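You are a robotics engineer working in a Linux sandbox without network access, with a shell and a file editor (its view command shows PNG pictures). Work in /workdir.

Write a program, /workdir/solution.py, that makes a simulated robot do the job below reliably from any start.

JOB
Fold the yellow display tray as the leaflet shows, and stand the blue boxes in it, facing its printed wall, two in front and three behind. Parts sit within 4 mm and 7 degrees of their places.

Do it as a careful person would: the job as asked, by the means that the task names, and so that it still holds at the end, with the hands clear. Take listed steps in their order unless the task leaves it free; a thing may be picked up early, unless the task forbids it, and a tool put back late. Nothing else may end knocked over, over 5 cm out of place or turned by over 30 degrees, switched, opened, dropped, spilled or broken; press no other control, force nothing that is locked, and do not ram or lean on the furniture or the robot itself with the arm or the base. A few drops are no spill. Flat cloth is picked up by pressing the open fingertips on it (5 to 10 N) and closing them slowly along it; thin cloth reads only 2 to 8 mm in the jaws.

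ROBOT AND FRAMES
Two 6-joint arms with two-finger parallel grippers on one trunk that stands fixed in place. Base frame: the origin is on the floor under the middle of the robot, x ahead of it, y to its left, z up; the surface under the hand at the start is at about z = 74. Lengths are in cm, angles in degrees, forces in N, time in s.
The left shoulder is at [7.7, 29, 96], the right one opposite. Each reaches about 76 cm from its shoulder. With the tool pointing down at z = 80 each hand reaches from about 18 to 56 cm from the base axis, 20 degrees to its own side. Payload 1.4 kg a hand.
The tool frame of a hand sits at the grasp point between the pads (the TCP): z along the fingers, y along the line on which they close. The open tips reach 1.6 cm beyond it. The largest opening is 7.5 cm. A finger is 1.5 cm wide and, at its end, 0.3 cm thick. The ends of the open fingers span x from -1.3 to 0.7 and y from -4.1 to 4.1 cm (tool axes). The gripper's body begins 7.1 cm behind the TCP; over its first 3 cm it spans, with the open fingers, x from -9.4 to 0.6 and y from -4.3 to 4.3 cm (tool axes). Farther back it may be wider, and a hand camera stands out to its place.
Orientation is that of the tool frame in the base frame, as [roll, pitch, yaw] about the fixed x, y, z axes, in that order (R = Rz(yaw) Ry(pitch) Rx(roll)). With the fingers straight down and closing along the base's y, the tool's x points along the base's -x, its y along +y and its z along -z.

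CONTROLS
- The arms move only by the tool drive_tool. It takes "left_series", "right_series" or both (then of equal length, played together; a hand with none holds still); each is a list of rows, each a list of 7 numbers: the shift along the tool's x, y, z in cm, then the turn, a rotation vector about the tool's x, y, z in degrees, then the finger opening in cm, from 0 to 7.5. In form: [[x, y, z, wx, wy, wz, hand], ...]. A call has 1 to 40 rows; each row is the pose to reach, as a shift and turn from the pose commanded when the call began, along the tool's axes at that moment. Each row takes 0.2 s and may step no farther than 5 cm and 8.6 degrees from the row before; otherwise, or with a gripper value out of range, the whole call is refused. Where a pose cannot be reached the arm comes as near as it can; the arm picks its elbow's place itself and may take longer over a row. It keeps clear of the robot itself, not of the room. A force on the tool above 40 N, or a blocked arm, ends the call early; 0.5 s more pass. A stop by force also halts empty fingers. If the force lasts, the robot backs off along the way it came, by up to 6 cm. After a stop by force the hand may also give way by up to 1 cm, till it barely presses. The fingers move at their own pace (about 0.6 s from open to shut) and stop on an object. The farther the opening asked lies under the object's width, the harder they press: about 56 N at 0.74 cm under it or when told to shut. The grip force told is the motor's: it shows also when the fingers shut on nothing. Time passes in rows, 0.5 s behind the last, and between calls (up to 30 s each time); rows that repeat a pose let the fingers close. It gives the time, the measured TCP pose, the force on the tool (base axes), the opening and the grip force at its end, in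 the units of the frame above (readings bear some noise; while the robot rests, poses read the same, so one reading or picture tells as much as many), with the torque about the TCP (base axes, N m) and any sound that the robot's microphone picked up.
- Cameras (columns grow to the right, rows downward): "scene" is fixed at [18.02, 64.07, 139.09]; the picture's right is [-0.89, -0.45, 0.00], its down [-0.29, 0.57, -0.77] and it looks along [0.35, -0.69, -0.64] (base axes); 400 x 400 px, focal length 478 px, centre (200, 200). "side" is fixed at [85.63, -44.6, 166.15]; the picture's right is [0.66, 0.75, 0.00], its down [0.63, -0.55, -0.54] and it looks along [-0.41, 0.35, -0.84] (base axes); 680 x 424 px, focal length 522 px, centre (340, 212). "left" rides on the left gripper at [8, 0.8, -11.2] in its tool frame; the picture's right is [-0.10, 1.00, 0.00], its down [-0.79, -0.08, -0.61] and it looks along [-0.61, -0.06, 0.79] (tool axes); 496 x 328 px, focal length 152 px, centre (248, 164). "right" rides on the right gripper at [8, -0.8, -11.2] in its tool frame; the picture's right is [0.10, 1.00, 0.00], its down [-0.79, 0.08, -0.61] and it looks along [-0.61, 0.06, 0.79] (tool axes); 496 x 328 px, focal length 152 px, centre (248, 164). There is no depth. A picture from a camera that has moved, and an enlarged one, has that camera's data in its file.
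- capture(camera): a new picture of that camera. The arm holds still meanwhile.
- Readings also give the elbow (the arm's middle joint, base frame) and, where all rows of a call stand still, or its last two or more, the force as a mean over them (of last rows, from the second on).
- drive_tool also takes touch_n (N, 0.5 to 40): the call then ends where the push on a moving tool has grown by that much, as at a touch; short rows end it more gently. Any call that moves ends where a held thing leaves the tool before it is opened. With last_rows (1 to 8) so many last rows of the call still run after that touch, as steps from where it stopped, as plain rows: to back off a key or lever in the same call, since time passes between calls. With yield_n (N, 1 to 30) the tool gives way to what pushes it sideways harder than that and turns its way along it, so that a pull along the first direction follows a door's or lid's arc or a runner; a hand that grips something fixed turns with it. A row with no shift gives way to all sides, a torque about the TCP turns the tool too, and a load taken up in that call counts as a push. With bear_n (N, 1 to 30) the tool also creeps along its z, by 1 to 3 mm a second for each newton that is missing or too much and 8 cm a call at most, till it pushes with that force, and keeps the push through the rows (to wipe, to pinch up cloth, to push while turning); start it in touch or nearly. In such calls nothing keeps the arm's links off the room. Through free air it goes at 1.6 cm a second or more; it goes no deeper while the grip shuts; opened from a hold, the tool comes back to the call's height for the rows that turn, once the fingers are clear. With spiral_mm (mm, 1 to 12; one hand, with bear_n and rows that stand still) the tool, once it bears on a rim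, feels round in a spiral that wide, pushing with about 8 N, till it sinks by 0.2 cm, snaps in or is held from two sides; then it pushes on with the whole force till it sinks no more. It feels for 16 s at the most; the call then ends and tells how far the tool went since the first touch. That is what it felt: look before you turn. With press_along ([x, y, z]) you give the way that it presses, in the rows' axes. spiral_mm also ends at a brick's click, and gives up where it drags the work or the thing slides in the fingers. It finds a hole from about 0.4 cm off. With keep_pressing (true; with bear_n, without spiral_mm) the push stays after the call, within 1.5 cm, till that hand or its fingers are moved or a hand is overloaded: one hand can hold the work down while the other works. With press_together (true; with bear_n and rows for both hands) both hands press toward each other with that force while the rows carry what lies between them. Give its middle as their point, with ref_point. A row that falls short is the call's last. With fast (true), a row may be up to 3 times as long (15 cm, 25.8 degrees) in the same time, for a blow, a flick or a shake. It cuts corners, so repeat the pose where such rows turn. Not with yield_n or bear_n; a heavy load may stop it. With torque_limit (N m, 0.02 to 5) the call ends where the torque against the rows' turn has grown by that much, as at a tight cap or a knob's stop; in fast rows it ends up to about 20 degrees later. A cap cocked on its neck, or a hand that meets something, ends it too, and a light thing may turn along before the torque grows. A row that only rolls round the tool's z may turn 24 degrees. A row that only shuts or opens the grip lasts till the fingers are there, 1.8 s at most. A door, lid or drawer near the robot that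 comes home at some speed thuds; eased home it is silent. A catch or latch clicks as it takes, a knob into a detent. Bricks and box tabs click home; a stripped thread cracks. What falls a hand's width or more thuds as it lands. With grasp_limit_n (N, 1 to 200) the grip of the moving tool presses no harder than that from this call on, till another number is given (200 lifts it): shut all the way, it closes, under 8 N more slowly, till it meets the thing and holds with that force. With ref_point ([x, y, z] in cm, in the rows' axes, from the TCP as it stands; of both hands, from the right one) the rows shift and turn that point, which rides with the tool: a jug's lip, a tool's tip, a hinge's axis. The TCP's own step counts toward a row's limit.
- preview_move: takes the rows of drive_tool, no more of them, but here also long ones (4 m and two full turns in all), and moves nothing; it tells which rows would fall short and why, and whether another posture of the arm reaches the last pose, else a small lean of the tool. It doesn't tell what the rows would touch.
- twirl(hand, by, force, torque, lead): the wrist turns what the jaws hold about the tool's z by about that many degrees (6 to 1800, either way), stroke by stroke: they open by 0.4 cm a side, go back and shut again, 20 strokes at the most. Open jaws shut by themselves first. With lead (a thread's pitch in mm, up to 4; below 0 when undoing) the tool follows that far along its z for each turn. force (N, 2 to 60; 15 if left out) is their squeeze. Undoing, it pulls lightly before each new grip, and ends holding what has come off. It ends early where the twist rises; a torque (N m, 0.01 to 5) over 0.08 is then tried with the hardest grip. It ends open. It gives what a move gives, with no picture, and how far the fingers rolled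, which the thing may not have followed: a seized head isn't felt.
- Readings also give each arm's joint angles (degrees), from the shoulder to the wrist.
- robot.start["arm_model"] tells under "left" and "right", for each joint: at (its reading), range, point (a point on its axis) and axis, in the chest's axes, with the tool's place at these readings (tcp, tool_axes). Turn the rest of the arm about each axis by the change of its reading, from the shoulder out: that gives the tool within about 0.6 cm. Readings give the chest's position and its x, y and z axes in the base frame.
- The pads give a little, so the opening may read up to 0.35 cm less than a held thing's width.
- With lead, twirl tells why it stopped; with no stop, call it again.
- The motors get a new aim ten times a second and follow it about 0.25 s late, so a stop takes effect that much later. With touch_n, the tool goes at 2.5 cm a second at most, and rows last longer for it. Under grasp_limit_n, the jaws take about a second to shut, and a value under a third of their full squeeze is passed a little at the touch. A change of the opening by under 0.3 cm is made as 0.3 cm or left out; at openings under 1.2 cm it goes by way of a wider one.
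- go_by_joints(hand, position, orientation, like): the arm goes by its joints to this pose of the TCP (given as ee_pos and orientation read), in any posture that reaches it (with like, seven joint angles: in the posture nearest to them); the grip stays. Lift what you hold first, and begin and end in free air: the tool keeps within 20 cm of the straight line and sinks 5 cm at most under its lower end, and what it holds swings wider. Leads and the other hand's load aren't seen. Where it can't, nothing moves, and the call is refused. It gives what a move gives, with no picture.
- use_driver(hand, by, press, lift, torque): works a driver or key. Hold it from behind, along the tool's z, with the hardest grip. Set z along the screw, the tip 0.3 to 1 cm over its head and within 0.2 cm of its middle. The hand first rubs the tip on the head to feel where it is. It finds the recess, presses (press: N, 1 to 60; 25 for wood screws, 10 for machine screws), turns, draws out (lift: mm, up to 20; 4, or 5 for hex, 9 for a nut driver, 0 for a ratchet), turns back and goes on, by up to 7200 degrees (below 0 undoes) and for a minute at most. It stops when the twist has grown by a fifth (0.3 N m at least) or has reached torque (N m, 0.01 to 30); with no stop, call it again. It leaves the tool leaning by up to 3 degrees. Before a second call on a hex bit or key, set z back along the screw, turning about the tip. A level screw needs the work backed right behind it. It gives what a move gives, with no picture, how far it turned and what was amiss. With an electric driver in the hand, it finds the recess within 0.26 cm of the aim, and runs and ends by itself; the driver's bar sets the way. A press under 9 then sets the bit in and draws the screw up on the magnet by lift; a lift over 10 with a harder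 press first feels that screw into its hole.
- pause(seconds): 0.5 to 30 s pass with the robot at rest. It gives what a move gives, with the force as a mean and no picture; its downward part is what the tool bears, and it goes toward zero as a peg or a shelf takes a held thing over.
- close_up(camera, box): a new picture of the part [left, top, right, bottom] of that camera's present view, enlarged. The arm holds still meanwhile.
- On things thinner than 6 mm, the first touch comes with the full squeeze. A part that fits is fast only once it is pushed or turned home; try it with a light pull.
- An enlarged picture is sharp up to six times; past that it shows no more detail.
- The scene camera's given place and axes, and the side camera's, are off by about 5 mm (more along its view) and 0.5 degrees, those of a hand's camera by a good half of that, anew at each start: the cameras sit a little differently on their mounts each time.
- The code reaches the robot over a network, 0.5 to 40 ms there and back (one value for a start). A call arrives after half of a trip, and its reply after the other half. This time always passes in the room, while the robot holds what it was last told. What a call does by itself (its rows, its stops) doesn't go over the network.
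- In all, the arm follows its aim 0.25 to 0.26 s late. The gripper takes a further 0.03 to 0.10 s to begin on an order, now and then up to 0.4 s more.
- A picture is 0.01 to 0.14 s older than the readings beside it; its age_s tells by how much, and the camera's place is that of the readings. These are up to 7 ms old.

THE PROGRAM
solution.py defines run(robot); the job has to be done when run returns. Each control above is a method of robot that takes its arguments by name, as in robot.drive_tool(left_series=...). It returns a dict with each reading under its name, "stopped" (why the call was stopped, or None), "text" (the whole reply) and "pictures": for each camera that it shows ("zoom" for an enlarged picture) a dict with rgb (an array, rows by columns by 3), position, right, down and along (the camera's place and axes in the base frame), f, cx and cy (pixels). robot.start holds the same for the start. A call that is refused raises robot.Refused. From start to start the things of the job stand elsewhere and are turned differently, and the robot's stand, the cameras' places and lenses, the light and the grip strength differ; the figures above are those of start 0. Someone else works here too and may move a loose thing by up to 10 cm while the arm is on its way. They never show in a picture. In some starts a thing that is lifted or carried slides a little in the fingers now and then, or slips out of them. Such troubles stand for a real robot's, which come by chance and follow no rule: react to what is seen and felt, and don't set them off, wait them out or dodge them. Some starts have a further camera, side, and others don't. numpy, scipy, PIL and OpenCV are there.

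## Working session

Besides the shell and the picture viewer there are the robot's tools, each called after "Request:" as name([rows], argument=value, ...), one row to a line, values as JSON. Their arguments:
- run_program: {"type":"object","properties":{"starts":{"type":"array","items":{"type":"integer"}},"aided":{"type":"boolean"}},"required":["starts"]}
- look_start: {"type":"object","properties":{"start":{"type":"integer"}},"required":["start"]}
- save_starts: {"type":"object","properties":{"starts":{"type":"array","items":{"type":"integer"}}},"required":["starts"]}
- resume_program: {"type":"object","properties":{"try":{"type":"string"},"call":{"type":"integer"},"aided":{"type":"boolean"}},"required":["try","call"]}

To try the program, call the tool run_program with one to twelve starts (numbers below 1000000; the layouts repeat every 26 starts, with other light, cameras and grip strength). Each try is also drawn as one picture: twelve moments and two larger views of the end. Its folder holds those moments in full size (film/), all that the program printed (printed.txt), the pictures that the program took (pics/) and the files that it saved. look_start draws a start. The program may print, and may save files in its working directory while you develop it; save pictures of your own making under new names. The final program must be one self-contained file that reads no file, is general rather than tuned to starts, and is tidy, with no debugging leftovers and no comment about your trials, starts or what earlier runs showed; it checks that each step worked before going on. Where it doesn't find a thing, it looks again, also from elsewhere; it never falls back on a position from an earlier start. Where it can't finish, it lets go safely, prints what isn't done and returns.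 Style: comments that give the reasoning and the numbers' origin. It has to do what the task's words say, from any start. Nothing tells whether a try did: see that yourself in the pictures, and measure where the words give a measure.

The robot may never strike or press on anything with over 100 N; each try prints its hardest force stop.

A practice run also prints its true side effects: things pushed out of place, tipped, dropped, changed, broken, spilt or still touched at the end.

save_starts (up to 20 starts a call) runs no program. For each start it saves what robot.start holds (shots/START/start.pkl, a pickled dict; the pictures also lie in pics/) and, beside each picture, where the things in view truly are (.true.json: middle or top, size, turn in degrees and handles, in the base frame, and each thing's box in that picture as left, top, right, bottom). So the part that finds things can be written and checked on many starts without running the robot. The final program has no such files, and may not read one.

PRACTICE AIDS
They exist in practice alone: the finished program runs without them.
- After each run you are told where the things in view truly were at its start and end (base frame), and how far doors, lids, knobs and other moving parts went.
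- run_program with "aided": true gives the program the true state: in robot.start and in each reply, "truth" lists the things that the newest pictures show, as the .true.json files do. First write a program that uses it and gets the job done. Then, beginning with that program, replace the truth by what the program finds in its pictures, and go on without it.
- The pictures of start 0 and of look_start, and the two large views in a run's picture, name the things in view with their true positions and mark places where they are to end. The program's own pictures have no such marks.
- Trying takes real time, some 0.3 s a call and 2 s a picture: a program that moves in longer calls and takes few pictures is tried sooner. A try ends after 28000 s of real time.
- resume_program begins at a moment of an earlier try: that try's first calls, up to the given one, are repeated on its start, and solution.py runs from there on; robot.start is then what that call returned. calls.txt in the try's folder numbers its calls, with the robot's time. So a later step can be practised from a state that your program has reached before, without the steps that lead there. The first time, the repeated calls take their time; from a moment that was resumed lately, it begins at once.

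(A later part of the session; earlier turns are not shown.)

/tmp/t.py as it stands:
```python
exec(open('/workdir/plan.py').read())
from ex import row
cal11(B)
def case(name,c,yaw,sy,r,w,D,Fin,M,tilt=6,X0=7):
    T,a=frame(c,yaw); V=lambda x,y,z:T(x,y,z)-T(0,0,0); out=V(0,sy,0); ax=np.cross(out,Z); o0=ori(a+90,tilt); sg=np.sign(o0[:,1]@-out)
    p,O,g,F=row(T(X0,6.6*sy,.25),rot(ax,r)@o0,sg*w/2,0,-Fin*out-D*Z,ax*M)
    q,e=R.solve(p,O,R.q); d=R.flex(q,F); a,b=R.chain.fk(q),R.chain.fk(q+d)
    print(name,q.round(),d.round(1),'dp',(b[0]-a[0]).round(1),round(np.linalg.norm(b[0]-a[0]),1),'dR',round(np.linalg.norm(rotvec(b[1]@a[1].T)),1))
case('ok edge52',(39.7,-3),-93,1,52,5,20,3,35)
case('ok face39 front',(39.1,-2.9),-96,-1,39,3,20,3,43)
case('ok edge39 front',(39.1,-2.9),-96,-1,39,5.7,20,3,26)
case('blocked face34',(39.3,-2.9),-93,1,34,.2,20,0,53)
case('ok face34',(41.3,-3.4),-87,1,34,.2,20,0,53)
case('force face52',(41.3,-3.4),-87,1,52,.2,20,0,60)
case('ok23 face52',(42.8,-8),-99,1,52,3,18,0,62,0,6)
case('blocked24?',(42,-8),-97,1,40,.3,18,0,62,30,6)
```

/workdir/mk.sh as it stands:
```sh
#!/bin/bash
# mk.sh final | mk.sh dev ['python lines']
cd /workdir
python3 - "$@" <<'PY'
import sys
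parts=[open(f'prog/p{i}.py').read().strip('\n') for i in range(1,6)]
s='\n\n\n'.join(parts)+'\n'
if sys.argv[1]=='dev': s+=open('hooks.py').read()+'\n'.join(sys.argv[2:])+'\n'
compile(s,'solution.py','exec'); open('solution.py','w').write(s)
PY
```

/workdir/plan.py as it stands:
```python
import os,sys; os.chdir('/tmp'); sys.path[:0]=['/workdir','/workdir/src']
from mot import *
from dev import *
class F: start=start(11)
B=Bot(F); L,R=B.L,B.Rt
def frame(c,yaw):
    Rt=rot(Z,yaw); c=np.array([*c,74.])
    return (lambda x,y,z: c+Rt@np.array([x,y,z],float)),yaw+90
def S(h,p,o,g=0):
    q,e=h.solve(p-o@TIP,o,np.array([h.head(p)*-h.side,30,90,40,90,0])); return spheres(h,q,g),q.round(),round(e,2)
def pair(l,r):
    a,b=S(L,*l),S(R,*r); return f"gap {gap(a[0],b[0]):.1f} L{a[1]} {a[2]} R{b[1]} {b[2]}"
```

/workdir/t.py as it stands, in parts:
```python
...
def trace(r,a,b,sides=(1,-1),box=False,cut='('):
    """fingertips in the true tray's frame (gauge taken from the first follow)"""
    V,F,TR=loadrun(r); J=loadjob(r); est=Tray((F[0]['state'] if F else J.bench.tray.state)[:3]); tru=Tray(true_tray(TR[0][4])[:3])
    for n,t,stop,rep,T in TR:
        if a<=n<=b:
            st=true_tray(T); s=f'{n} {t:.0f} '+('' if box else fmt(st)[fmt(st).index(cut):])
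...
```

Request:
resume_program(try="080_start19", call=361, aided=true)

```text
start 19: the program ran to its end; ended at 757 s after 25 calls; force stops 1, the hardest at 40 N; side effects: offer tray is still touched; picture: runs/083_start19/film.png
truly, at the start (base frame, cm): yellow display tray middle [50.7, 4.3, 74.1], turned -72.0 degrees; cistern block box middle [35.5, 29.7, 78.1], turned -53.0 degrees; cistern block box middle [51.5, 30.7, 78.1], turned 5.0 degrees; cistern block box middle [29.7, -21.2, 78.1], turned 124.0 degrees; cistern block box middle [51.7, -29.8, 78.1], turned -84.0 degrees; cistern block box middle [58.7, -27.6, 78.1], turned -46.0 degrees; yellow display tray left inner wall middle [44.6, 23.3, 74.1], turned to 0.0 degrees (shut 90.0, open 0.0); yellow display tray left wall top middle [45.5, 20.5, 74.1], turned to 0.0 degrees (shut 90.0, open 0.0); yellow display tray right front ear middle [46.0, -12.0, 74.1], turned to 0.0 degrees (shut 90.0, open 0.0); yellow display tray left outer wall middle [46.4, 17.6, 74.1], turned to 0.0 degrees (shut 90.0, open 0.0); yellow display tray left front ear middle [37.4, 14.8, 74.1], turned to 0.0 degrees (shut 90.0, open 0.0)
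truly, at the end (base frame, cm): yellow display tray middle [36.6, -1.4, 74.1], turned -95.0 degrees; cistern block box middle [29.4, 29.4, 78.1], turned -2.0 degrees; cistern block box middle [58.1, 31.0, 78.1], turned 1.0 degrees; cistern block box middle [27.8, -42.5, 78.1], turned 149.0 degrees; cistern block box middle [53.4, -35.2, 78.1], turned 174.0 degrees; cistern block box middle [58.7, -27.6, 78.1], turned -46.0 degrees; yellow display tray left front ear middle [33.7, 10.1, 76.8], turned to 84.5 degrees (shut 90.0, open 0.0); yellow display tray left back ear middle [41.6, 9.6, 76.8], turned to 82.6 degrees (shut 90.0, open 0.0); yellow display tray left outer wall middle [37.9, 12.5, 74.2], turned to 0.7 degrees (shut 90.0, open 0.0); yellow display tray front wall middle [29.7, -0.8, 76.8], turned to 87.9 degrees (shut 90.0, open 0.0); yellow display tray back wall middle [43.6, -2.0, 76.8], turned to 87.7 degrees (shut 90.0, open 0.0); yellow display tray left wall top middle [38.1, 15.5, 74.2], turned to 0.2 degrees (shut 90.0, open 0.0); yellow display tray left inner wall middle [38.3, 18.2, 75.2], turned to 21.0 degrees (shut 90.0, open 0.0); yellow display tray right back ear middle [39.6, -12.8, 76.8], turned to 89.6 degrees (shut 90.0, open 0.0); yellow display tray right inner wall middle [35.7, -12.0, 76.9], turned to 97.8 degrees (shut 90.0, open 0.0); yellow display tray right front ear middle [31.8, -12.1, 76.8], turned to 89.6 degrees (shut 90.0, open 0.0)
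truly, parts that move: yellow display tray left inner wall turns from 90 (shut) to 0 (open) degrees: 0 at the start, 0 to 51 on the way, 21 at the end; yellow display tray left wall top turns from 90 (shut) to 0 (open) degrees: 0 at the start, 0 to 6.3 on the way, 0.2 at the end; yellow display tray right front ear turns from 90 (shut) to 0 (open) degrees: 0 at the start, -77 to 162.5 on the way, 89.6 at the end; yellow display tray left outer wall turns from 90 (shut) to 0 (open) degrees: 0 at the start, -0.1 to 1 on the way, 0.7 at the end; yellow display tray left front ear turns from 90 (shut) to 0 (open) degrees: 0 at the start, -77 to 162.6 on the way, 84.5 at the end; yellow display tray left back ear turns from 90 (shut) to 0 (open) degrees: 0 at the start, -37.8 to 156.8 on the way, 82.6 at the end; yellow display tray right inner wall turns from 90 (shut) to 0 (open) degrees: 0 at the start, 0 to 111.1 on the way, 97.8 at the end; yellow display tray right wall top turns from 90 (shut) to 0 (open) degrees: 0 at the start, -0.2 to 91.2 on the way, 81.4 at the end
```

```bash
cd /workdir && export OMP_NUM_THREADS=1 OPENBLAS_NUM_THREADS=1 && python3 - <<'E'
from t import *
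trace('082_start17',402,420,(-1,),cut='L')
trace('083_start19',374,395,(1,),cut='R')
E
grep -h heard runs/08[23]*/out.txt
```

```text
402 786 L 88 98 38 | [-9.9 -0.2  2.7] w3.75 F[0 0 4] 
403 789 L 89 85 81 | [-10.7  -0.2   2.3] w1.76 F[-4  2 -1] 
404 792 L 90 72 108 | [-11.   -0.2   2.2] w0.89 F[-2  1 -2] 
405 794 L 90 76 104 | [-11.5  -0.2   4. ] w1.59 F[ 0 -1 -3] 
406 794 L 90 76 103 | [-11.5  -0.1   4.3] w1.59 F[-1 -1 -3] 
407 796 L 90 76 104 | [-11.   -0.    4.3] w0.86 F[-4  2  0] 
408 798 L 90 80 100 | [-11.1  -0.1   4.1] w0.92 F[-2  2 10] 
409 800 L 90 80 100 | [-11.2  -0.    4.2] w0.92 F[-4  3  1] 
410 802 L 90 80 99 | [-11.7   0.   11.9] w3.54 F[ 1 -1 -3] 
411 805 L 90 80 99 | [-17.5  -1.4  14.3] w0.00 F[ 3 -2  0] 
413 808 L 90 80 99 | [-15.4  14.2  14.4] w0.00 F[-4  1  0] 
374 737 R 90 91 45 L 0 - - | [9.5 0.1 2.4] w3.75 F[-3 -2  2] 
375 740 R 90 71 110 L 1 - - | [10.8  0.1  2.1] w0.87 F[-1 -1 -2] 
376 742 R 90 70 109 L 1 - - | [11.2  0.1  4.1] w1.57 F[-2  0 -2] 
377 742 R 90 70 108 L 1 - - | [11.3  0.1  4.1] w1.57 F[-1  1 -2] 
378 744 R 90 69 111 L 1 - - | [10.9  0.   4.2] w0.84 F[-2 -3  0] 
379 746 R 90 75 105 L 1 - - | [10.9  0.   4.1] w0.90 F[-2 -2 10] 
380 747 R 90 82 98 L 1 - - | [10.9  0.   4. ] w1.01 F[-2 -2 15] 
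381 750 R 90 82 98 L 1 - - | [11.   0.1  4.2] w1.01 F[ 1 -1  3] 
382 752 R 90 81 98 L 1 0 - | [11.5  0.1 12. ] w3.53 F[ 0  0 -1] 
383 754 R 90 81 - L 1 0 21 | [17.1 -1.4 14.2] w0.00 F[3 2 1] 
385 757 R - - 98 L 1 0 21 | [15.2 14.3 14.3] w0.00 F[-3  0  0] 
 408   798    heard click, click
 380   747    heard click, click
```

```bash
cd /workdir && ./mk.sh dev 'MAXGO=8' 'MAXCARRY=30' && rm -rf prog_84 && cp -r prog prog_84
```

```text
(no output)
```

Request:
run_program(starts=[23,24,25,26,27,28,29,30], aided=true)

```text
start 23: the program ran to its end; ended at 1461 s after 813 calls; force stops 2, the hardest at 40 N; side effects: none; picture: runs/084_start23/film.png
truly, at the start (base frame, cm): yellow display tray middle [52.8, 9.6, 74.1], turned -77.0 degrees; cistern block box middle [35.0, 34.6, 78.1], turned -108.0 degrees; cistern block box middle [49.6, 41.0, 78.1], turned 126.0 degrees; cistern block box middle [32.0, -8.9, 78.1], turned 94.0 degrees; cistern block box middle [49.3, -16.1, 78.1], turned -97.0 degrees; cistern block box middle [67.1, -9.8, 78.1], turned 174.0 degrees; yellow display tray left front ear middle [40.5, 21.2, 74.1], turned to 0.0 degrees (shut 90.0, open 0.0); yellow display tray front wall middle [43.5, 7.5, 74.1], turned to 0.0 degrees (shut 90.0, open 0.0); yellow display tray left outer wall middle [49.7, 23.3, 74.1], turned to 0.0 degrees (shut 90.0, open 0.0); yellow display tray left wall top middle [49.0, 26.2, 74.1], turned to 0.0 degrees (shut 90.0, open 0.0); yellow display tray left inner wall middle [48.4, 29.0, 74.1], turned to 0.0 degrees (shut 90.0, open 0.0); yellow display tray right front ear middle [46.8, -6.2, 74.1], turned to 0.0 degrees (shut 90.0, open 0.0); yellow display tray left back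 ear middle [58.9, 25.4, 74.1], turned to 0.0 degrees (shut 90.0, open 0.0); yellow display tray back wall middle [62.2, 11.8, 74.1], turned to 0.0 degrees (shut 90.0, open 0.0); yellow display tray right outer wall middle [56.0, -4.0, 74.1], turned to 0.0 degrees (shut 90.0, open 0.0)
truly, at the end (base frame, cm): yellow display tray middle [36.3, -2.5, 74.1], turned -95.0 degrees; cistern block box middle [39.9, 3.8, 78.4], turned -94.0 degrees; cistern block box middle [49.6, 41.0, 78.1], turned 126.0 degrees; cistern block box middle [28.7, -42.0, 78.1], turned 157.0 degrees; cistern block box middle [39.2, -2.8, 78.4], turned -95.0 degrees; cistern block box middle [38.8, -9.5, 78.4], turned -95.0 degrees; yellow display tray right wall top middle [35.5, -13.5, 79.5], turned to 88.2 degrees (shut 90.0, open 0.0); yellow display tray right outer wall middle [35.4, -13.8, 76.8], turned to 89.5 degrees (shut 90.0, open 0.0); yellow display tray right front ear middle [31.6, -13.1, 76.7], turned to 89.6 degrees (shut 90.0, open 0.0); yellow display tray right inner wall middle [35.5, -13.1, 76.9], turned to 91.0 degrees (shut 90.0, open 0.0); yellow display tray right back ear middle [39.3, -13.7, 76.7], turned to 89.6 degrees (shut 90.0, open 0.0); yellow display tray left wall top middle [37.2, 8.5, 79.5], turned to 89.4 degrees (shut 90.0, open 0.0); yellow display tray left front ear middle [33.4, 8.8, 76.7], turned to 89.6 degrees (shut 90.0, open 0.0); yellow display tray left outer wall middle [37.2, 8.9, 76.8], turned to 89.5 degrees (shut 90.0, open 0.0); yellow display tray left inner wall middle [37.2, 8.1, 76.9], turned to 89.8 degrees (shut 90.0, open 0.0); yellow display tray left back ear middle [41.0, 8.2, 76.7], turned to 89.6 degrees (shut 90.0,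 open 0.0)
truly, parts that move: yellow display tray left front ear turns from 90 (shut) to 0 (open) degrees: 0 at the start, -76.4 to 161.4 on the way, 89.6 at the end; yellow display tray front wall turns from 90 (shut) to 0 (open) degrees: 0 at the start, 0 to 160.5 on the way, 89.4 at the end; yellow display tray left outer wall turns from 90 (shut) to 0 (open) degrees: 0 at the start, -0.1 to 90.6 on the way, 89.5 at the end; yellow display tray left wall top turns from 90 (shut) to 0 (open) degrees: 0 at the start, -0.2 to 96.6 on the way, 89.4 at the end; yellow display tray left inner wall turns from 90 (shut) to 0 (open) degrees: 0 at the start, 0 to 107.1 on the way, 89.8 at the end; yellow display tray right front ear turns from 90 (shut) to 0 (open) degrees: 0 at the start, -76.4 to 162 on the way, 89.6 at the end; yellow display tray left back ear turns from 90 (shut) to 0 (open) degrees: 0 at the start, -31.1 to 154.4 on the way, 89.6 at the end; yellow display tray back wall turns from 90 (shut) to 0 (open) degrees: 0 at the start, 0 to 148.1 on the way, 89.4 at the end
creasing an end flap: stopped in row 25 (right hand): the arm was blocked (hand on something outside); the commanded pose is now the measured one; looking again
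creasing an end flap: something is in the hand's way; looking again
raising a long wall: something is in the hand's way; looking again
raising a long wall: something is in the hand's way; looking again
raising a long wall: stopped in row 13 (right hand): the arm was blocked (forearm on something outside); the commanded pose is now the measured one; looking again
locking an end wall: stopped in row 2 (left hand): the force on the tool passed its limit at 40 N (the readings are from after the stop); the commanded pose is now the measured one; looking again
locking an end wall: stopped in row 2 (left hand): the force on the tool passed its limit at 40 N (the readings are from after the stop); the commanded pose is now the measured one; looking again
standing the boxes in the tray: stopped in row 3 (right hand): the arm was blocked; the commanded pose is now the measured one; looking again
standing the boxes in the tray: stopped in row 3 (right hand): the arm was blocked; the commanded pose is now the measured one; looking again

start 24: the program ran to its end; ended at 956 s after 492 calls; force stops 0; side effects: none; picture: runs/084_start24/film.png
truly, at the start (base frame, cm): yellow display tray middle [50.0, 5.5, 74.1], turned -81.0 degrees; cistern block box middle [39.8, 34.2, 78.1], turned -75.0 degrees; cistern block box middle [55.5, 33.5, 78.1], turned -105.0 degrees; cistern block box middle [39.6, -26.0, 78.1], turned -64.0 degrees; cistern block box middle [47.3, -30.7, 78.1], turned -170.0 degrees; cistern block box middle [63.6, -22.6, 78.1], turned -85.0 degrees; yellow display tray left front ear middle [38.4, 17.9, 74.1], turned to 0.0 degrees (shut 90.0, open 0.0); yellow display tray left wall top middle [47.3, 22.3, 74.1], turned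 to 0.0 degrees (shut 90.0, open 0.0); yellow display tray left outer wall middle [47.7, 19.4, 74.1], turned to 0.0 degrees (shut 90.0, open 0.0); yellow display tray left inner wall middle [46.8, 25.2, 74.1], turned to 0.0 degrees (shut 90.0, open 0.0); yellow display tray front wall middle [40.5, 4.0, 74.1], turned to 0.0 degrees (shut 90.0, open 0.0); yellow display tray left back ear middle [57.0, 20.9, 74.1], turned to 0.0 degrees (shut 90.0, open 0.0); yellow display tray back wall middle [59.4, 7.1, 74.1], turned to 0.0 degrees (shut 90.0, open 0.0); yellow display tray right front ear middle [42.9, -9.9, 74.1], turned to 0.0 degrees (shut 90.0, open 0.0); yellow display tray right outer wall middle [52.2, -8.3, 74.1], turned to 0.0 degrees (shut 90.0, open 0.0); yellow display tray right wall top middle [52.7, -11.2, 74.1], turned to 0.0 degrees (shut 90.0, open 0.0)
truly, at the end (base frame, cm): yellow display tray middle [37.1, -1.3, 74.1], turned -94.0 degrees; cistern block box middle [40.2, -1.4, 78.4], turned -94.0 degrees; cistern block box middle [40.5, 5.0, 78.4], turned -93.0 degrees; cistern block box middle [33.8, -4.6, 78.4], turned -94.0 degrees; cistern block box middle [34.4, 2.1, 78.4], turned -94.0 degrees; cistern block box middle [39.6, -8.2, 78.4], turned -93.0 degrees; yellow display tray right wall top middle [36.4, -12.3, 79.5], turned to 89.1 degrees (shut 90.0, open 0.0); yellow display tray right outer wall middle [36.3, -12.6, 76.8], turned to 89.5 degrees (shut 90.0, open 0.0); yellow display tray right front ear middle [32.5, -12.0, 76.7], turned to 89.6 degrees (shut 90.0, open 0.0); yellow display tray right inner wall middle [36.4, -11.9, 76.9], turned to 90.2 degrees (shut 90.0, open 0.0); yellow display tray left wall top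 middle [37.8, 9.7, 79.5], turned to 88.8 degrees (shut 90.0, open 0.0); yellow display tray right back ear middle [40.2, -12.5, 76.7], turned to 89.6 degrees (shut 90.0, open 0.0); yellow display tray left front ear middle [33.9, 10.0, 76.7], turned to 89.6 degrees (shut 90.0, open 0.0); yellow display tray left outer wall middle [37.8, 10.0, 76.8], turned to 89.5 degrees (shut 90.0, open 0.0); yellow display tray left inner wall middle [37.8, 9.3, 76.9], turned to 90.5 degrees (shut 90.0, open 0.0); yellow display tray left back ear middle [41.6, 9.5, 76.7], turned to 89.6 degrees (shut 90.0, open 0.0)
truly, parts that move: yellow display tray left front ear turns from 90 (shut) to 0 (open) degrees: 0 at the start, -77 to 162.2 on the way, 89.6 at the end; yellow display tray left wall top turns from 90 (shut) to 0 (open) degrees: 0 at the start, -0.2 to 91.1 on the way, 88.8 at the end; yellow display tray left outer wall turns from 90 (shut) to 0 (open) degrees: 0 at the start, -0.1 to 90.6 on the way, 89.5 at the end; yellow display tray left inner wall turns from 90 (shut) to 0 (open) degrees: 0 at the start, 0 to 107 on the way, 90.5 at the end; yellow display tray front wall turns from 90 (shut) to 0 (open) degrees: 0 at the start, 0 to 160.7 on the way, 89.4 at the end; yellow display tray left back ear turns from 90 (shut) to 0 (open) degrees: 0 at the start, -70.7 to 157.9 on the way, 89.6 at the end; yellow display tray back wall turns from 90 (shut) to 0 (open) degrees: 0 at the start, 0 to 159.7 on the way, 89.4 at the end; yellow display tray right front ear turns from 90 (shut) to 0 (open) degrees: 0 at the start, -77 to 162.2 on the way, 89.6 at the end
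Done: the tray is locked and the five boxes stand in their places.

start 25: the program ran to its end; ended at 1147 s after 601 calls; force stops 1, the hardest at 40 N; side effects: none; picture: runs/084_start25/film.png
truly, at the start (base frame, cm): yellow display tray middle [49.5, 5.0, 74.1], turned -74.0 degrees; cistern block box middle [47.6, 34.9, 78.1], turned -59.0 degrees; cistern block box middle [56.0, 33.3, 78.1], turned -102.0 degrees; cistern block box middle [37.1, -20.7, 78.1], turned -108.0 degrees; cistern block box middle [46.7, -29.1, 78.1], turned 116.0 degrees; cistern block box middle [63.7, -26.6, 78.1], turned -56.0 degrees; yellow display tray left inner wall middle [44.0, 24.2, 74.1], turned to 0.0 degrees (shut 90.0, open 0.0); yellow display tray left wall top middle [44.8, 21.4, 74.1], turned to 0.0 degrees (shut 90.0, open 0.0); yellow display tray left front ear middle [36.5, 16.0, 74.1], turned to 0.0 degrees (shut 90.0, open 0.0); yellow display tray right front ear middle [44.3, -11.1, 74.1], turned to 0.0 degrees (shut 90.0, open 0.0); yellow display tray left outer wall middle [45.6, 18.5, 74.1], turned to 0.0 degrees (shut 90.0, open 0.0)
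truly, at the end (base frame, cm): yellow display tray middle [36.5, -1.3, 74.1], turned -96.0 degrees; cistern block box middle [39.5, -1.7, 78.4], turned -95.0 degrees; cistern block box middle [40.3, 5.1, 78.4], turned -96.0 degrees; cistern block box middle [32.9, -4.4, 78.4], turned -97.0 degrees; cistern block box middle [33.8, 2.5, 78.4], turned -95.0 degrees; cistern block box middle [38.7, -8.1, 78.4], turned -96.0 degrees; yellow display tray right wall top middle [35.3, -12.3, 79.5], turned to 89.3 degrees (shut 90.0, open 0.0); yellow display tray right outer wall middle [35.3, -12.6, 76.8], turned to 89.5 degrees (shut 90.0, open 0.0); yellow display tray right front ear middle [31.5, -11.8, 76.7], turned to 89.6 degrees (shut 90.0, open 0.0); yellow display tray right inner wall middle [35.4, -11.9, 76.9], turned to 89.9 degrees (shut 90.0, open 0.0); yellow display tray right back ear middle [39.2, -12.7, 76.7], turned to 89.6 degrees (shut 90.0, open 0.0); yellow display tray left wall top middle [37.7, 9.7, 79.5], turned to 88.8 degrees (shut 90.0, open 0.0); yellow display tray left front ear middle [33.9, 10.1, 76.7], turned to 89.6 degrees (shut 90.0, open 0.0); yellow display tray left outer wall middle [37.8, 10.0, 76.8], turned to 89.5 degrees (shut 90.0, open 0.0); yellow display tray left inner wall middle [37.7, 9.3, 76.9], turned to 90.4 degrees (shut 90.0, open 0.0); yellow display tray left back ear middle [41.6, 9.2, 76.7], turned to 89.6 degrees (shut 90.0, open 0.0)
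truly, parts that move: yellow display tray left inner wall turns from 90 (shut) to 0 (open) degrees: 0 at the start, 0 to 108.1 on the way, 90.4 at the end; yellow display tray left wall top turns from 90 (shut) to 0 (open) degrees: 0 at the start, -0.2 to 93.2 on the way, 88.8 at the end; yellow display tray left front ear turns from 90 (shut) to 0 (open) degrees: 0 at the start, -76.9 to 162.6 on the way, 89.6 at the end; yellow display tray right front ear turns from 90 (shut) to 0 (open) degrees: 0 at the start, -76.9 to 162.7 on the way, 89.6 at the end; yellow display tray left outer wall turns from 90 (shut) to 0 (open) degrees: 0 at the start, -0.1 to 90.6 on the way, 89.5 at the end; yellow display tray left back ear turns from 90 (shut) to 0 (open) degrees: 0 at the start, -51.2 to 158.8 on the way, 89.6 at the end; yellow display tray right inner wall turns from 90 (shut) to 0 (open) degrees: 0 at the start, 0 to 111.1 on the way, 89.9 at the end; yellow display tray right wall top turns from 90 (shut) to 0 (open) degrees: 0 at the start, -0.2 to 92.3 on the way, 89.3 at the end
raising a long wall: stopped in row 1 (left hand): the force on the tool passed its limit at 40 N (the readings are from after the stop); the commanded pose is now the measured one; looking again
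Done: the tray is locked and the five boxes stand in their places.

start 26: the program ran to its end; ended at 1184 s after 631 calls; force stops 0; side effects: none; picture: runs/084_start26/film.png
truly, at the start (base frame, cm): yellow display tray middle [50.9, -3.4, 74.1], turned -59.0 degrees; cistern block box middle [43.1, 26.6, 78.1], turned -28.0 degrees; cistern block box middle [53.5, 29.0, 78.1], turned -102.0 degrees; cistern block box middle [38.4, -32.9, 78.1], turned -128.0 degrees; cistern block box middle [46.3, -30.3, 78.1], turned -74.0 degrees; cistern block box middle [68.0, -26.2, 78.1], turned 79.0 degrees; yellow display tray left front ear middle [35.6, 3.7, 74.1], turned to 0.0 degrees (shut 90.0, open 0.0); yellow display tray left inner wall middle [40.6, 13.6, 74.1], turned to 0.0 degrees (shut 90.0, open 0.0); yellow display tray left wall top middle [42.1, 11.1, 74.1], turned to 0.0 degrees (shut 90.0, open 0.0); yellow display tray left outer wall middle [43.7, 8.6, 74.1], turned to 0.0 degrees (shut 90.0, open 0.0); yellow display tray front wall middle [42.8, -8.4, 74.1], turned to 0.0 degrees (shut 90.0, open 0.0); yellow display tray left back ear middle [51.7, 13.5, 74.1], turned to 0.0 degrees (shut 90.0, open 0.0); yellow display tray back wall middle [59.1, 1.6, 74.1], turned to 0.0 degrees (shut 90.0, open 0.0); yellow display tray right front ear middle [50.2, -20.3, 74.1], turned to 0.0 degrees (shut 90.0, open 0.0)
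truly, at the end (base frame, cm): yellow display tray middle [39.2, -1.5, 74.1], turned -90.0 degrees; cistern block box middle [42.3, 5.2, 78.4], turned -90.0 degrees; cistern block box middle [42.1, -8.0, 78.4], turned -91.0 degrees; cistern block box middle [36.1, 1.9, 78.4], turned -90.0 degrees; cistern block box middle [42.5, -1.5, 78.4], turned -90.0 degrees; cistern block box middle [36.1, -4.9, 78.4], turned -90.0 degrees; yellow display tray right wall top middle [39.1, -12.5, 79.5], turned to 89.3 degrees (shut 90.0, open 0.0); yellow display tray right front ear middle [35.3, -12.5, 76.7], turned to 89.6 degrees (shut 90.0, open 0.0); yellow display tray right outer wall middle [39.1, -12.8, 76.8], turned to 89.5 degrees (shut 90.0, open 0.0); yellow display tray right inner wall middle [39.1, -12.1, 76.9], turned to 89.9 degrees (shut 90.0, open 0.0); yellow display tray left wall top middle [39.3, 9.6, 79.5], turned to 88.5 degrees (shut 90.0, open 0.0); yellow display tray right back ear middle [43.0, -12.5, 76.7], turned to 89.6 degrees (shut 90.0, open 0.0); yellow display tray left front ear middle [35.4, 9.6, 76.7], turned to 89.6 degrees (shut 90.0, open 0.0); yellow display tray left outer wall middle [39.3, 9.9, 76.8], turned to 89.5 degrees (shut 90.0, open 0.0); yellow display tray left inner wall middle [39.3, 9.2, 76.9], turned to 90.7 degrees (shut 90.0, open 0.0); yellow display tray left back ear middle [43.1, 9.5, 76.7], turned to 89.6 degrees (shut 90.0, open 0.0)
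truly, parts that move: yellow display tray left front ear turns from 90 (shut) to 0 (open) degrees: 0 at the start, -76.2 to 161.3 on the way, 89.6 at the end; yellow display tray left inner wall turns from 90 (shut) to 0 (open) degrees: 0 at the start, -0.1 to 106.9 on the way, 90.7 at the end; yellow display tray left wall top turns from 90 (shut) to 0 (open) degrees: 0 at the start, -0.2 to 93.4 on the way, 88.5 at the end; yellow display tray left outer wall turns from 90 (shut) to 0 (open) degrees: 0 at the start, -0.1 to 90.6 on the way, 89.5 at the end; yellow display tray front wall turns from 90 (shut) to 0 (open) degrees: 0 at the start, 0 to 160.5 on the way, 89.4 at the end; yellow display tray left back ear turns from 90 (shut) to 0 (open) degrees: 0 at the start, -64.5 to 156.3 on the way, 89.6 at the end; yellow display tray back wall turns from 90 (shut) to 0 (open) degrees: 0 at the start, 0 to 157.8 on the way, 89.4 at the end; yellow display tray right front ear turns from 90 (shut) to 0 (open) degrees: 0 at the start, -76.2 to 161.9 on the way, 89.6 at the end
Done: the tray is locked and the five boxes stand in their places.

start 27: the program ran to its end; ended at 1088 s after 571 calls; force stops 0; side effects: none; picture: runs/084_start27/film.png
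truly, at the start (base frame, cm): yellow display tray middle [47.0, 3.7, 74.1], turned -101.0 degrees; cistern block box middle [37.1, 22.8, 78.1], turned 41.0 degrees; cistern block box middle [50.3, 31.1, 78.1], turned -17.0 degrees; cistern block box middle [39.3, -25.6, 78.1], turned -124.0 degrees; cistern block box middle [47.9, -28.9, 78.1], turned -101.0 degrees; cistern block box middle [60.4, -25.0, 78.1], turned 83.0 degrees; yellow display tray left front ear middle [40.6, 19.4, 74.1], turned to 0.0 degrees (shut 90.0, open 0.0); yellow display tray front wall middle [37.6, 5.6, 74.1], turned to 0.0 degrees (shut 90.0, open 0.0); yellow display tray left outer wall middle [49.8, 17.4, 74.1], turned to 0.0 degrees (shut 90.0, open 0.0); yellow display tray left wall top middle [50.4, 20.4, 74.1], turned to 0.0 degrees (shut 90.0, open 0.0); yellow display tray left inner wall middle [51.0, 23.2, 74.1], turned to 0.0 degrees (shut 90.0, open 0.0); yellow display tray left back ear middle [59.0, 15.6, 74.1], turned to 0.0 degrees (shut 90.0, open 0.0); yellow display tray right front ear middle [35.0, -8.2, 74.1], turned to 0.0 degrees (shut 90.0, open 0.0); yellow display tray back wall middle [56.4, 1.8, 74.1], turned to 0.0 degrees (shut 90.0, open 0.0); yellow display tray right outer wall middle [44.2, -10.0, 74.1], turned to 0.0 degrees (shut 90.0, open 0.0); yellow display tray right wall top middle [43.6, -12.9, 74.1], turned to 0.0 degrees (shut 90.0, open 0.0)
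truly, at the end (base frame, cm): yellow display tray middle [37.0, 0.0, 74.1], turned -97.0 degrees; cistern block box middle [40.2, -0.5, 78.4], turned -96.0 degrees; cistern block box middle [39.2, -7.1, 78.4], turned -97.0 degrees; cistern block box middle [34.4, 3.8, 78.4], turned -97.0 degrees; cistern block box middle [33.5, -3.1, 78.4], turned -97.0 degrees; cistern block box middle [40.7, 6.2, 78.4], turned -97.0 degrees; yellow display tray right wall top middle [35.8, -10.9, 79.5], turned to 89.5 degrees (shut 90.0, open 0.0); yellow display tray left wall top middle [38.3, 11.0, 79.5], turned to 88.6 degrees (shut 90.0, open 0.0); yellow display tray right outer wall middle [35.7, -11.2, 76.8], turned to 89.5 degrees (shut 90.0, open 0.0); yellow display tray left front ear middle [34.5, 11.4, 76.7], turned to 89.6 degrees (shut 90.0, open 0.0); yellow display tray right front ear middle [31.9, -10.5, 76.7], turned to 89.6 degrees (shut 90.0, open 0.0); yellow display tray right inner wall middle [35.8, -10.5, 76.8], turned to 89.7 degrees (shut 90.0, open 0.0); yellow display tray right back ear middle [39.6, -11.4, 76.7], turned to 89.6 degrees (shut 90.0, open 0.0); yellow display tray left outer wall middle [38.4, 11.3, 76.8], turned to 89.5 degrees (shut 90.0, open 0.0); yellow display tray left inner wall middle [38.3, 10.6, 76.9], turned to 90.6 degrees (shut 90.0, open 0.0); yellow display tray left back ear middle [42.1, 10.5, 76.7], turned to 89.6 degrees (shut 90.0, open 0.0)
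truly, parts that move: yellow display tray left front ear turns from 90 (shut) to 0 (open) degrees: 0 at the start, -75.9 to 162.6 on the way, 89.6 at the end; yellow display tray front wall turns from 90 (shut) to 0 (open) degrees: 0 at the start, 0 to 160.4 on the way, 89.4 at the end; yellow display tray left outer wall turns from 90 (shut) to 0 (open) degrees: 0 at the start, -0.1 to 90.6 on the way, 89.5 at the end; yellow display tray left wall top turns from 90 (shut) to 0 (open) degrees: 0 at the start, -0.1 to 95.7 on the way, 88.6 at the end; yellow display tray left inner wall turns from 90 (shut) to 0 (open) degrees: 0 at the start, 0 to 107.4 on the way, 90.6 at the end; yellow display tray left back ear turns from 90 (shut) to 0 (open) degrees: 0 at the start, -42.5 to 159.3 on the way, 89.6 at the end; yellow display tray right front ear turns from 90 (shut) to 0 (open) degrees: 0 at the start, -75.9 to 162 on the way, 89.6 at the end; yellow display tray back wall turns from 90 (shut) to 0 (open) degrees: 0 at the start, 0 to 151.2 on the way, 89.4 at the end
Done: the tray is locked and the five boxes stand in their places.

start 28: the program ran to its end; ended at 1033 s after 549 calls; force stops 0; side effects: none; picture: runs/084_start28/film.png
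truly, at the start (base frame, cm): yellow display tray middle [47.4, 6.3, 74.1], turned -108.0 degrees; cistern block box middle [36.1, 28.5, 78.1], turned -69.0 degrees; cistern block box middle [52.4, 39.1, 78.1], turned -106.0 degrees; cistern block box middle [41.1, -24.3, 78.1], turned 109.0 degrees; cistern block box middle [50.0, -22.3, 78.1], turned 97.0 degrees; cistern block box middle [67.0, -24.0, 78.1], turned -60.0 degrees; yellow display tray left front ear middle [42.9, 22.7, 74.1], turned to 0.0 degrees (shut 90.0, open 0.0); yellow display tray front wall middle [38.3, 9.3, 74.1], turned to 0.0 degrees (shut 90.0, open 0.0); yellow display tray left outer wall middle [51.8, 19.6, 74.1], turned to 0.0 degrees (shut 90.0, open 0.0); yellow display tray left wall top middle [52.7, 22.5, 74.1], turned to 0.0 degrees (shut 90.0, open 0.0); yellow display tray left inner wall middle [53.7, 25.2, 74.1], turned to 0.0 degrees (shut 90.0, open 0.0); yellow display tray right front ear middle [34.0, -4.0, 74.1], turned to 0.0 degrees (shut 90.0, open 0.0); yellow display tray left back ear middle [60.8, 16.7, 74.1], turned to 0.0 degrees (shut 90.0, open 0.0); yellow display tray back wall middle [56.5, 3.3, 74.1], turned to 0.0 degrees (shut 90.0, open 0.0); yellow display tray right inner wall middle [41.1, -12.6, 74.1], turned to 0.0 degrees (shut 90.0, open 0.0); yellow display tray right outer wall middle [43.0, -7.0, 74.1], turned to 0.0 degrees (shut 90.0, open 0.0)
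truly, at the end (base frame, cm): yellow display tray middle [38.3, -0.3, 74.1], turned -97.0 degrees; cistern block box middle [41.3, -0.7, 78.4], turned -96.0 degrees; cistern block box middle [42.1, 6.0, 78.4], turned -96.0 degrees; cistern block box middle [35.6, 3.3, 78.4], turned -97.0 degrees; cistern block box middle [40.6, -7.2, 78.4], turned -97.0 degrees; cistern block box middle [34.7, -3.2, 78.4], turned -96.0 degrees; yellow display tray right wall top middle [37.1, -11.2, 79.5], turned to 88.9 degrees (shut 90.0, open 0.0); yellow display tray left wall top middle [39.6, 10.7, 79.5], turned to 88.2 degrees (shut 90.0, open 0.0); yellow display tray right outer wall middle [37.0, -11.6, 76.8], turned to 89.5 degrees (shut 90.0, open 0.0); yellow display tray left front ear middle [35.8, 11.1, 76.7], turned to 89.6 degrees (shut 90.0, open 0.0); yellow display tray right front ear middle [33.3, -10.8, 76.7], turned to 89.6 degrees (shut 90.0, open 0.0); yellow display tray right inner wall middle [37.1, -10.8, 76.9], turned to 90.3 degrees (shut 90.0, open 0.0); yellow display tray right back ear middle [40.9, -11.7, 76.7], turned to 89.6 degrees (shut 90.0, open 0.0); yellow display tray left outer wall middle [39.6, 11.0, 76.8], turned to 89.5 degrees (shut 90.0, open 0.0); yellow display tray left inner wall middle [39.6, 10.3, 76.9], turned to 91.0 degrees (shut 90.0, open 0.0); yellow display tray left back ear middle [43.4, 10.2, 76.7], turned to 89.6 degrees (shut 90.0, open 0.0)
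truly, parts that move: yellow display tray left front ear turns from 90 (shut) to 0 (open) degrees: 0 at the start, -75.6 to 161.5 on the way, 89.6 at the end; yellow display tray front wall turns from 90 (shut) to 0 (open) degrees: 0 at the start, 0 to 160.4 on the way, 89.4 at the end; yellow display tray left outer wall turns from 90 (shut) to 0 (open) degrees: 0 at the start, -0.1 to 90.6 on the way, 89.5 at the end; yellow display tray left wall top turns from 90 (shut) to 0 (open) degrees: 0 at the start, -0.3 to 95.8 on the way, 88.2 at the end; yellow display tray left inner wall turns from 90 (shut) to 0 (open) degrees: 0 at the start, 0 to 111.1 on the way, 91 at the end; yellow display tray right front ear turns from 90 (shut) to 0 (open) degrees: 0 at the start, -75.6 to 162.5 on the way, 89.6 at the end; yellow display tray left back ear turns from 90 (shut) to 0 (open) degrees: 0 at the start, -52.1 to 158.8 on the way, 89.6 at the end; yellow display tray back wall turns from 90 (shut) to 0 (open) degrees: 0 at the start, 0 to 154 on the way, 89.4 at the end
Done: the tray is locked and the five boxes stand in their places.

start 29: the program ran to its end; ended at 1087 s after 573 calls; force stops 1, the hardest at 40 N; side effects: none; picture: runs/084_start29/film.png
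truly, at the start (base frame, cm): yellow display tray middle [51.3, 6.9, 74.1], turned -95.0 degrees; cistern block box middle [45.1, 34.7, 78.1], turned -70.0 degrees; cistern block box middle [64.8, 29.9, 78.1], turned -99.0 degrees; cistern block box middle [31.7, -21.2, 78.1], turned -93.0 degrees; cistern block box middle [40.1, -23.6, 78.1], turned -92.0 degrees; cistern block box middle [55.9, -25.4, 78.1], turned -69.0 degrees; yellow display tray right front ear middle [40.6, -6.3, 74.1], turned to 0.0 degrees (shut 90.0, open 0.0); yellow display tray right wall top middle [49.8, -10.1, 74.1], turned to 0.0 degrees (shut 90.0, open 0.0); yellow display tray right outer wall middle [50.0, -7.1, 74.1], turned to 0.0 degrees (shut 90.0, open 0.0); yellow display tray right inner wall middle [49.5, -13.0, 74.1], turned to 0.0 degrees (shut 90.0, open 0.0); yellow display tray front wall middle [41.8, 7.7, 74.1], turned to 0.0 degrees (shut 90.0, open 0.0); yellow display tray right back ear middle [59.4, -8.0, 74.1], turned to 0.0 degrees (shut 90.0, open 0.0); yellow display tray left front ear middle [43.1, 21.7, 74.1], turned to 0.0 degrees (shut 90.0, open 0.0); yellow display tray back wall middle [60.8, 6.0, 74.1], turned to 0.0 degrees (shut 90.0, open 0.0); yellow display tray left outer wall middle [52.5, 20.8, 74.1], turned to 0.0 degrees (shut 90.0, open 0.0); yellow display tray left inner wall middle [53.1, 26.7, 74.1], turned to 0.0 degrees (shut 90.0, open 0.0)
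truly, at the end (base frame, cm): yellow display tray middle [36.1, -1.2, 74.1], turned -95.0 degrees; cistern block box middle [39.2, -1.3, 78.4], turned -95.0 degrees; cistern block box middle [39.7, 5.1, 78.4], turned -96.0 degrees; cistern block box middle [33.3, 2.2, 78.4], turned -95.0 degrees; cistern block box middle [32.8, -4.2, 78.4], turned -95.0 degrees; cistern block box middle [38.4, -8.0, 78.4], turned -95.0 degrees; yellow display tray right wall top middle [35.1, -12.2, 79.5], turned to 89.2 degrees (shut 90.0, open 0.0); yellow display tray right outer wall middle [35.1, -12.5, 76.8], turned to 89.5 degrees (shut 90.0, open 0.0); yellow display tray right front ear middle [31.3, -11.8, 76.7], turned to 89.6 degrees (shut 90.0, open 0.0); yellow display tray right inner wall middle [35.2, -11.8, 76.9], turned to 90.0 degrees (shut 90.0, open 0.0); yellow display tray right back ear middle [39.0, -12.5, 76.7], turned to 89.6 degrees (shut 90.0, open 0.0); yellow display tray left wall top middle [37.1, 9.8, 79.5], turned to 90.4 degrees (shut 90.0, open 0.0); yellow display tray left front ear middle [33.3, 10.1, 76.7], turned to 89.6 degrees (shut 90.0, open 0.0); yellow display tray left outer wall middle [37.1, 10.1, 76.8], turned to 89.5 degrees (shut 90.0, open 0.0); yellow display tray left inner wall middle [37.1, 9.4, 76.8], turned to 88.9 degrees (shut 90.0, open 0.0); yellow display tray front wall middle [29.2, -0.6, 76.8], turned to 89.4 degrees (shut 90.0, open 0.0)
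truly, parts that move: yellow display tray right front ear turns from 90 (shut) to 0 (open) degrees: 0 at the start, -77.3 to 162.3 on the way, 89.6 at the end; yellow display tray right wall top turns from 90 (shut) to 0 (open) degrees: 0 at the start, 0 to 92.5 on the way, 89.2 at the end; yellow display tray right outer wall turns from 90 (shut) to 0 (open) degrees: 0 at the start, -0.3 to 90.7 on the way, 89.5 at the end; yellow display tray right inner wall turns from 90 (shut) to 0 (open) degrees: 0 at the start, 0 to 111.2 on the way, 90 at the end; yellow display tray front wall turns from 90 (shut) to 0 (open) degrees: 0 at the start, 0 to 160.8 on the way, 89.4 at the end; yellow display tray right back ear turns from 90 (shut) to 0 (open) degrees: 0 at the start, -35.4 to 158.3 on the way, 89.6 at the end; yellow display tray left front ear turns from 90 (shut) to 0 (open) degrees: 0 at the start, -77.3 to 161.8 on the way, 89.6 at the end; yellow display tray back wall turns from 90 (shut) to 0 (open) degrees: 0 at the start, 0 to 149.3 on the way, 89.4 at the end
creasing an end flap: stopped in row 10 (right hand): the held thing left the tool; the commanded pose is now the measured one; looking again
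raising a long wall: stopped in row 10 (left hand): the force on the tool passed its limit at 40 N (the readings are from after the stop); the commanded pose is now the measured one; looking again
Done: the tray is locked and the five boxes stand in their places.

start 30: the program ran to its end; ended at 1200 s after 622 calls; force stops 0; side effects: cistern is still touched; picture: runs/084_start30/film.png
truly, at the start (base frame, cm): yellow display tray middle [50.0, 5.4, 74.1], turned -74.0 degrees; cistern block box middle [34.2, 26.5, 78.1], turned -78.0 degrees; cistern block box middle [49.7, 34.3, 78.1], turned -71.0 degrees; cistern block box middle [33.3, -25.1, 78.1], turned -75.0 degrees; cistern block box middle [42.5, -31.6, 78.1], turned -117.0 degrees; cistern block box middle [69.7, -22.2, 78.1], turned -88.0 degrees; yellow display tray right front ear middle [45.0, -10.8, 74.1], turned to 0.0 degrees (shut 90.0, open 0.0); yellow display tray front wall middle [40.9, 2.7, 74.1], turned to 0.0 degrees (shut 90.0, open 0.0); yellow display tray left front ear middle [37.0, 16.2, 74.1], turned to 0.0 degrees (shut 90.0, open 0.0); yellow display tray right outer wall middle [54.0, -8.1, 74.1], turned to 0.0 degrees (shut 90.0, open 0.0); yellow display tray right wall top middle [54.9, -10.9, 74.1], turned to 0.0 degrees (shut 90.0, open 0.0); yellow display tray left outer wall middle [46.1, 18.8, 74.1], turned to 0.0 degrees (shut 90.0, open 0.0); yellow display tray left wall top middle [45.2, 21.7, 74.1], turned to 0.0 degrees (shut 90.0, open 0.0); yellow display tray left inner wall middle [44.4, 24.5, 74.1], turned to 0.0 degrees (shut 90.0, open 0.0); yellow display tray right inner wall middle [55.7, -13.7, 74.1], turned to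 0.0 degrees (shut 90.0, open 0.0); yellow display tray left back ear middle [55.1, 21.5, 74.1], turned to 0.0 degrees (shut 90.0, open 0.0)
truly, at the end (base frame, cm): yellow display tray middle [36.0, -1.6, 74.1], turned -95.0 degrees; cistern block box middle [39.0, -2.0, 78.4], turned -94.0 degrees; cistern block box middle [38.3, -8.4, 78.4], turned -95.0 degrees; cistern block box middle [24.1, -32.4, 78.1], turned 174.0 degrees; cistern block box middle [51.1, -37.6, 78.1], turned 171.0 degrees; cistern block box middle [68.9, -21.7, 78.1], turned -92.0 degrees; tray leaflet middle [74.1, 10.1, 87.3], turned -84.0 degrees; yellow display tray left wall top middle [37.0, 9.3, 79.5], turned to 88.5 degrees (shut 90.0, open 0.0); yellow display tray left front ear middle [33.2, 9.7, 76.7], turned to 89.6 degrees (shut 90.0, open 0.0); yellow display tray right back ear middle [38.9, -12.9, 76.7], turned to 89.6 degrees (shut 90.0, open 0.0); yellow display tray left outer wall middle [37.0, 9.7, 76.8], turned to 89.5 degrees (shut 90.0, open 0.0); yellow display tray back wall middle [42.9, -2.2, 76.8], turned to 89.4 degrees (shut 90.0, open 0.0); yellow display tray left inner wall middle [37.0, 9.0, 76.9], turned to 90.7 degrees (shut 90.0, open 0.0); yellow display tray left back ear middle [40.8, 9.0, 76.7], turned to 89.6 degrees (shut 90.0, open 0.0); yellow display tray right wall top middle [35.1, -12.6, 79.5], turned to 89.0 degrees (shut 90.0, open 0.0); yellow display tray right outer wall middle [35.0, -12.9, 76.8], turned to 89.5 degrees (shut 90.0, open 0.0)
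truly, parts that move: yellow display tray right front ear turns from 90 (shut) to 0 (open) degrees: 0 at the start, -77.8 to 163 on the way, 89.6 at the end; yellow display tray front wall turns from 90 (shut) to 0 (open) degrees: 0 at the start, 0 to 160.9 on the way, 89.4 at the end; yellow display tray left front ear turns from 90 (shut) to 0 (open) degrees: 0 at the start, -77.8 to 162.9 on the way, 89.6 at the end; yellow display tray right outer wall turns from 90 (shut) to 0 (open) degrees: 0 at the start, -0.1 to 90.8 on the way, 89.5 at the end; yellow display tray right wall top turns from 90 (shut) to 0 (open) degrees: 0 at the start, 0 to 91.9 on the way, 89 at the end; yellow display tray left outer wall turns from 90 (shut) to 0 (open) degrees: 0 at the start, -0.1 to 90.6 on the way, 89.5 at the end; yellow display tray left wall top turns from 90 (shut) to 0 (open) degrees: 0 at the start, 0 to 94.8 on the way, 88.5 at the end; yellow display tray left inner wall turns from 90 (shut) to 0 (open) degrees: 0 at the start, 0 to 110.1 on the way, 90.7 at the end
standing the boxes in the tray: the robot fell short of a pose; looking again
standing the boxes in the tray: the robot fell short of a pose; looking again
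standing the boxes in the tray: the robot fell short of a pose; looking again
standing the boxes in the tray: the robot fell short of a pose; looking again
standing the boxes in the tray: the robot fell short of a pose; looking again
standing the boxes in the tray: the robot fell short of a pose; looking again
standing the boxes in the tray: something is in the hand's way; looking again
standing the boxes in the tray: something is in the hand's way; looking again
standing the boxes in the tray: something is in the hand's way; looking again
```

```bash
cd /workdir && grep -v -E "settle|measure True|see  |File|true \(" runs/084_start23/out.txt | cut -c1-170 | sed 's/; the commanded pose.*//' | grep -v "PRINT.*stopped" | head -70
```

```text
  38    50 calibrate True
  38    50 boxes [48.7 -17.0 4.1 y-97 r2.5] [31.6 -9.2 4.1 y93 r3.7] [50.7 40.3 4.1 y126 r2.0] [66.6 -11.1 4.1 y174 r2.4] [35.8 34.2 4.1 y-109 r3.1]
  38    50 slide_home
  38    50 carry [66.6 -11.1 4.1 y174 r2.4]
  52    78 carry [48.7 -17.0 4.1 y-97 r2.5]
  65    99 carry [31.6 -9.2 4.1 y93 r3.7]
  72   115    STOP stopped in row 25 (right hand): the arm was blocked (hand on something outside)
  72   115 LET GO
  95   147 boxes [53.1 -33.8 4.1 y174 r3.6] [50.7 40.3 4.1 y126 r2.0] [57.5 -23.1 4.1 y-172 r4.1] [35.8 34.2 4.1 y-109 r3.1] [30.6 -39.5 4.1 y147 r0.9]
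 103   158 slide_home
 113   181 slide_home
 122   199 carry [35.8 34.2 4.1 y-109 r3.1]
 137   230 carry [30.6 -39.5 4.1 y147 r0.9]
 148   249 PRINT creasing an end flap: something is in the hand's way; looking again
 148   249 LET GO
 171   281 boxes [53.1 -33.8 4.1 y174 r3.6] [50.7 40.3 4.1 y126 r2.0] [57.5 -23.1 4.1 y-172 r4.1] [30.9 -39.7 4.1 y146 r1.9] [28.9 34.0 4.1 y-171]
 179   292 bend_flap 1
 190   318 bend_flap -1
 201   344 raise_wall 1
 215   374 raise_wall 1
 226   397 carry [30.9 -39.7 4.1 y146 r1.9]
 237   419    v63 held right w3.6 t0 [-0.05  0.    0.  ] err [ 0.27 -0.11 -0.08] true tilt 4
 239   423 PRINT raising a long wall: something is in the hand's way; looking again
 239   423 LET GO
 262   455 boxes [53.1 -33.8 4.1 y174 r3.6] [50.7 40.3 4.1 y126 r2.0] [57.5 -23.1 4.1 y-172 r4.1] [30.8 -39.8 4.1 y146 r2.9] [28.9 34.0 4.1 y-172]
 270   466 carry [30.8 -39.8 4.1 y146 r2.9]
 283   491    v75 held right w3.6 t0 [ 0.02 -0.   -0.  ] err [ 0.32 -0.05 -0.16] true tilt 4
 285   495 PRINT raising a long wall: something is in the hand's way; looking again
 285   495 LET GO
 308   527 boxes [53.1 -33.8 4.1 y174 r3.6] [50.7 40.3 4.1 y126 r2.0] [57.5 -23.1 4.1 y-172 r4.1] [30.7 -40.2 4.1 y145 r3.9] [28.9 34.0 4.1 y7]
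 316   537 raise_wall 1
 330   569 raise_wall 1
 345   591 carry [30.7 -40.2 4.1 y145 r3.9]
 360   622    STOP stopped in row 13 (right hand): the arm was blocked (forearm on something outside)
 360   622 LET GO
 382   653 boxes [53.1 -33.8 4.1 y174 r3.6] [50.7 40.3 4.1 y126 r2.0] [57.5 -23.1 4.1 y-172 r4.1] [27.4 -42.3 4.1 y156] [28.9 34.0 4.1 y-170]
 390   663 raise_wall -1
 404   694 raise_wall -1
 415   717 raise_wall -1
 426   741 raise_wall -1
 435   763 raise_wall -1
 450   785 raise_wall -1
 465   808 turn_ear -1 -1
 480   848 turn_ear -1 1
 490   875 turn_ear 1 -1
 505   916 turn_ear 1 1
 515   941 close_end 1
 530   976    STOP stopped in row 2 (left hand): the force on the tool passed its limit at 40 N (the readings are from after the stop)
 530   976 LET GO
 550  1008 boxes [53.1 -33.8 4.1 y174 r3.6] [50.7 40.3 4.1 y126 r2.0] [57.5 -23.1 4.1 y-172 r4.1] [27.4 -42.3 4.1 y156] [28.9 34.0 4.1 y8]
 558  1018 close_end 1
 566  1041    STOP stopped in row 2 (left hand): the force on the tool passed its limit at 40 N (the readings are from after the stop)
 566  1041 LET GO
 586  1072 boxes [53.1 -33.8 4.1 y174 r3.6] [50.7 40.3 4.1 y126 r2.0] [57.5 -23.1 4.1 y-172 r4.1] [27.4 -42.3 4.1 y156] [28.9 34.1 4.1 y-172]
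 594  1083 close_end 1
 606  1112    heard click, click
 612  1122 press_home 1
 627  1141 close_end -1
 645  1179    heard click, click
 651  1189 press_home -1
 671  1217 carry [57.5 -23.1 4.1 y-172 r4.1]
 692  1253 carry [53.1 -33.8 4.1 y174 r3.6]
 711  1289 carry [28.9 34.1 4.1 y-172]
 711  1289 carry [28.9 34.1 4.1 y-172]
 727  1316 carry [28.7 33.9 4.1 y9 r3.0]
 746  1350 carry [40.1 3.4 4.3 y-96 r4.4]
 763  1377 carry [39.7 3.0 4.3 y-96 r6.2]
 783  1409 carry [27.4 -42.3 4.1 y156]
 788  1417    STOP stopped in row 3 (right hand): the arm was blocked
 788  1417 LET GO
```

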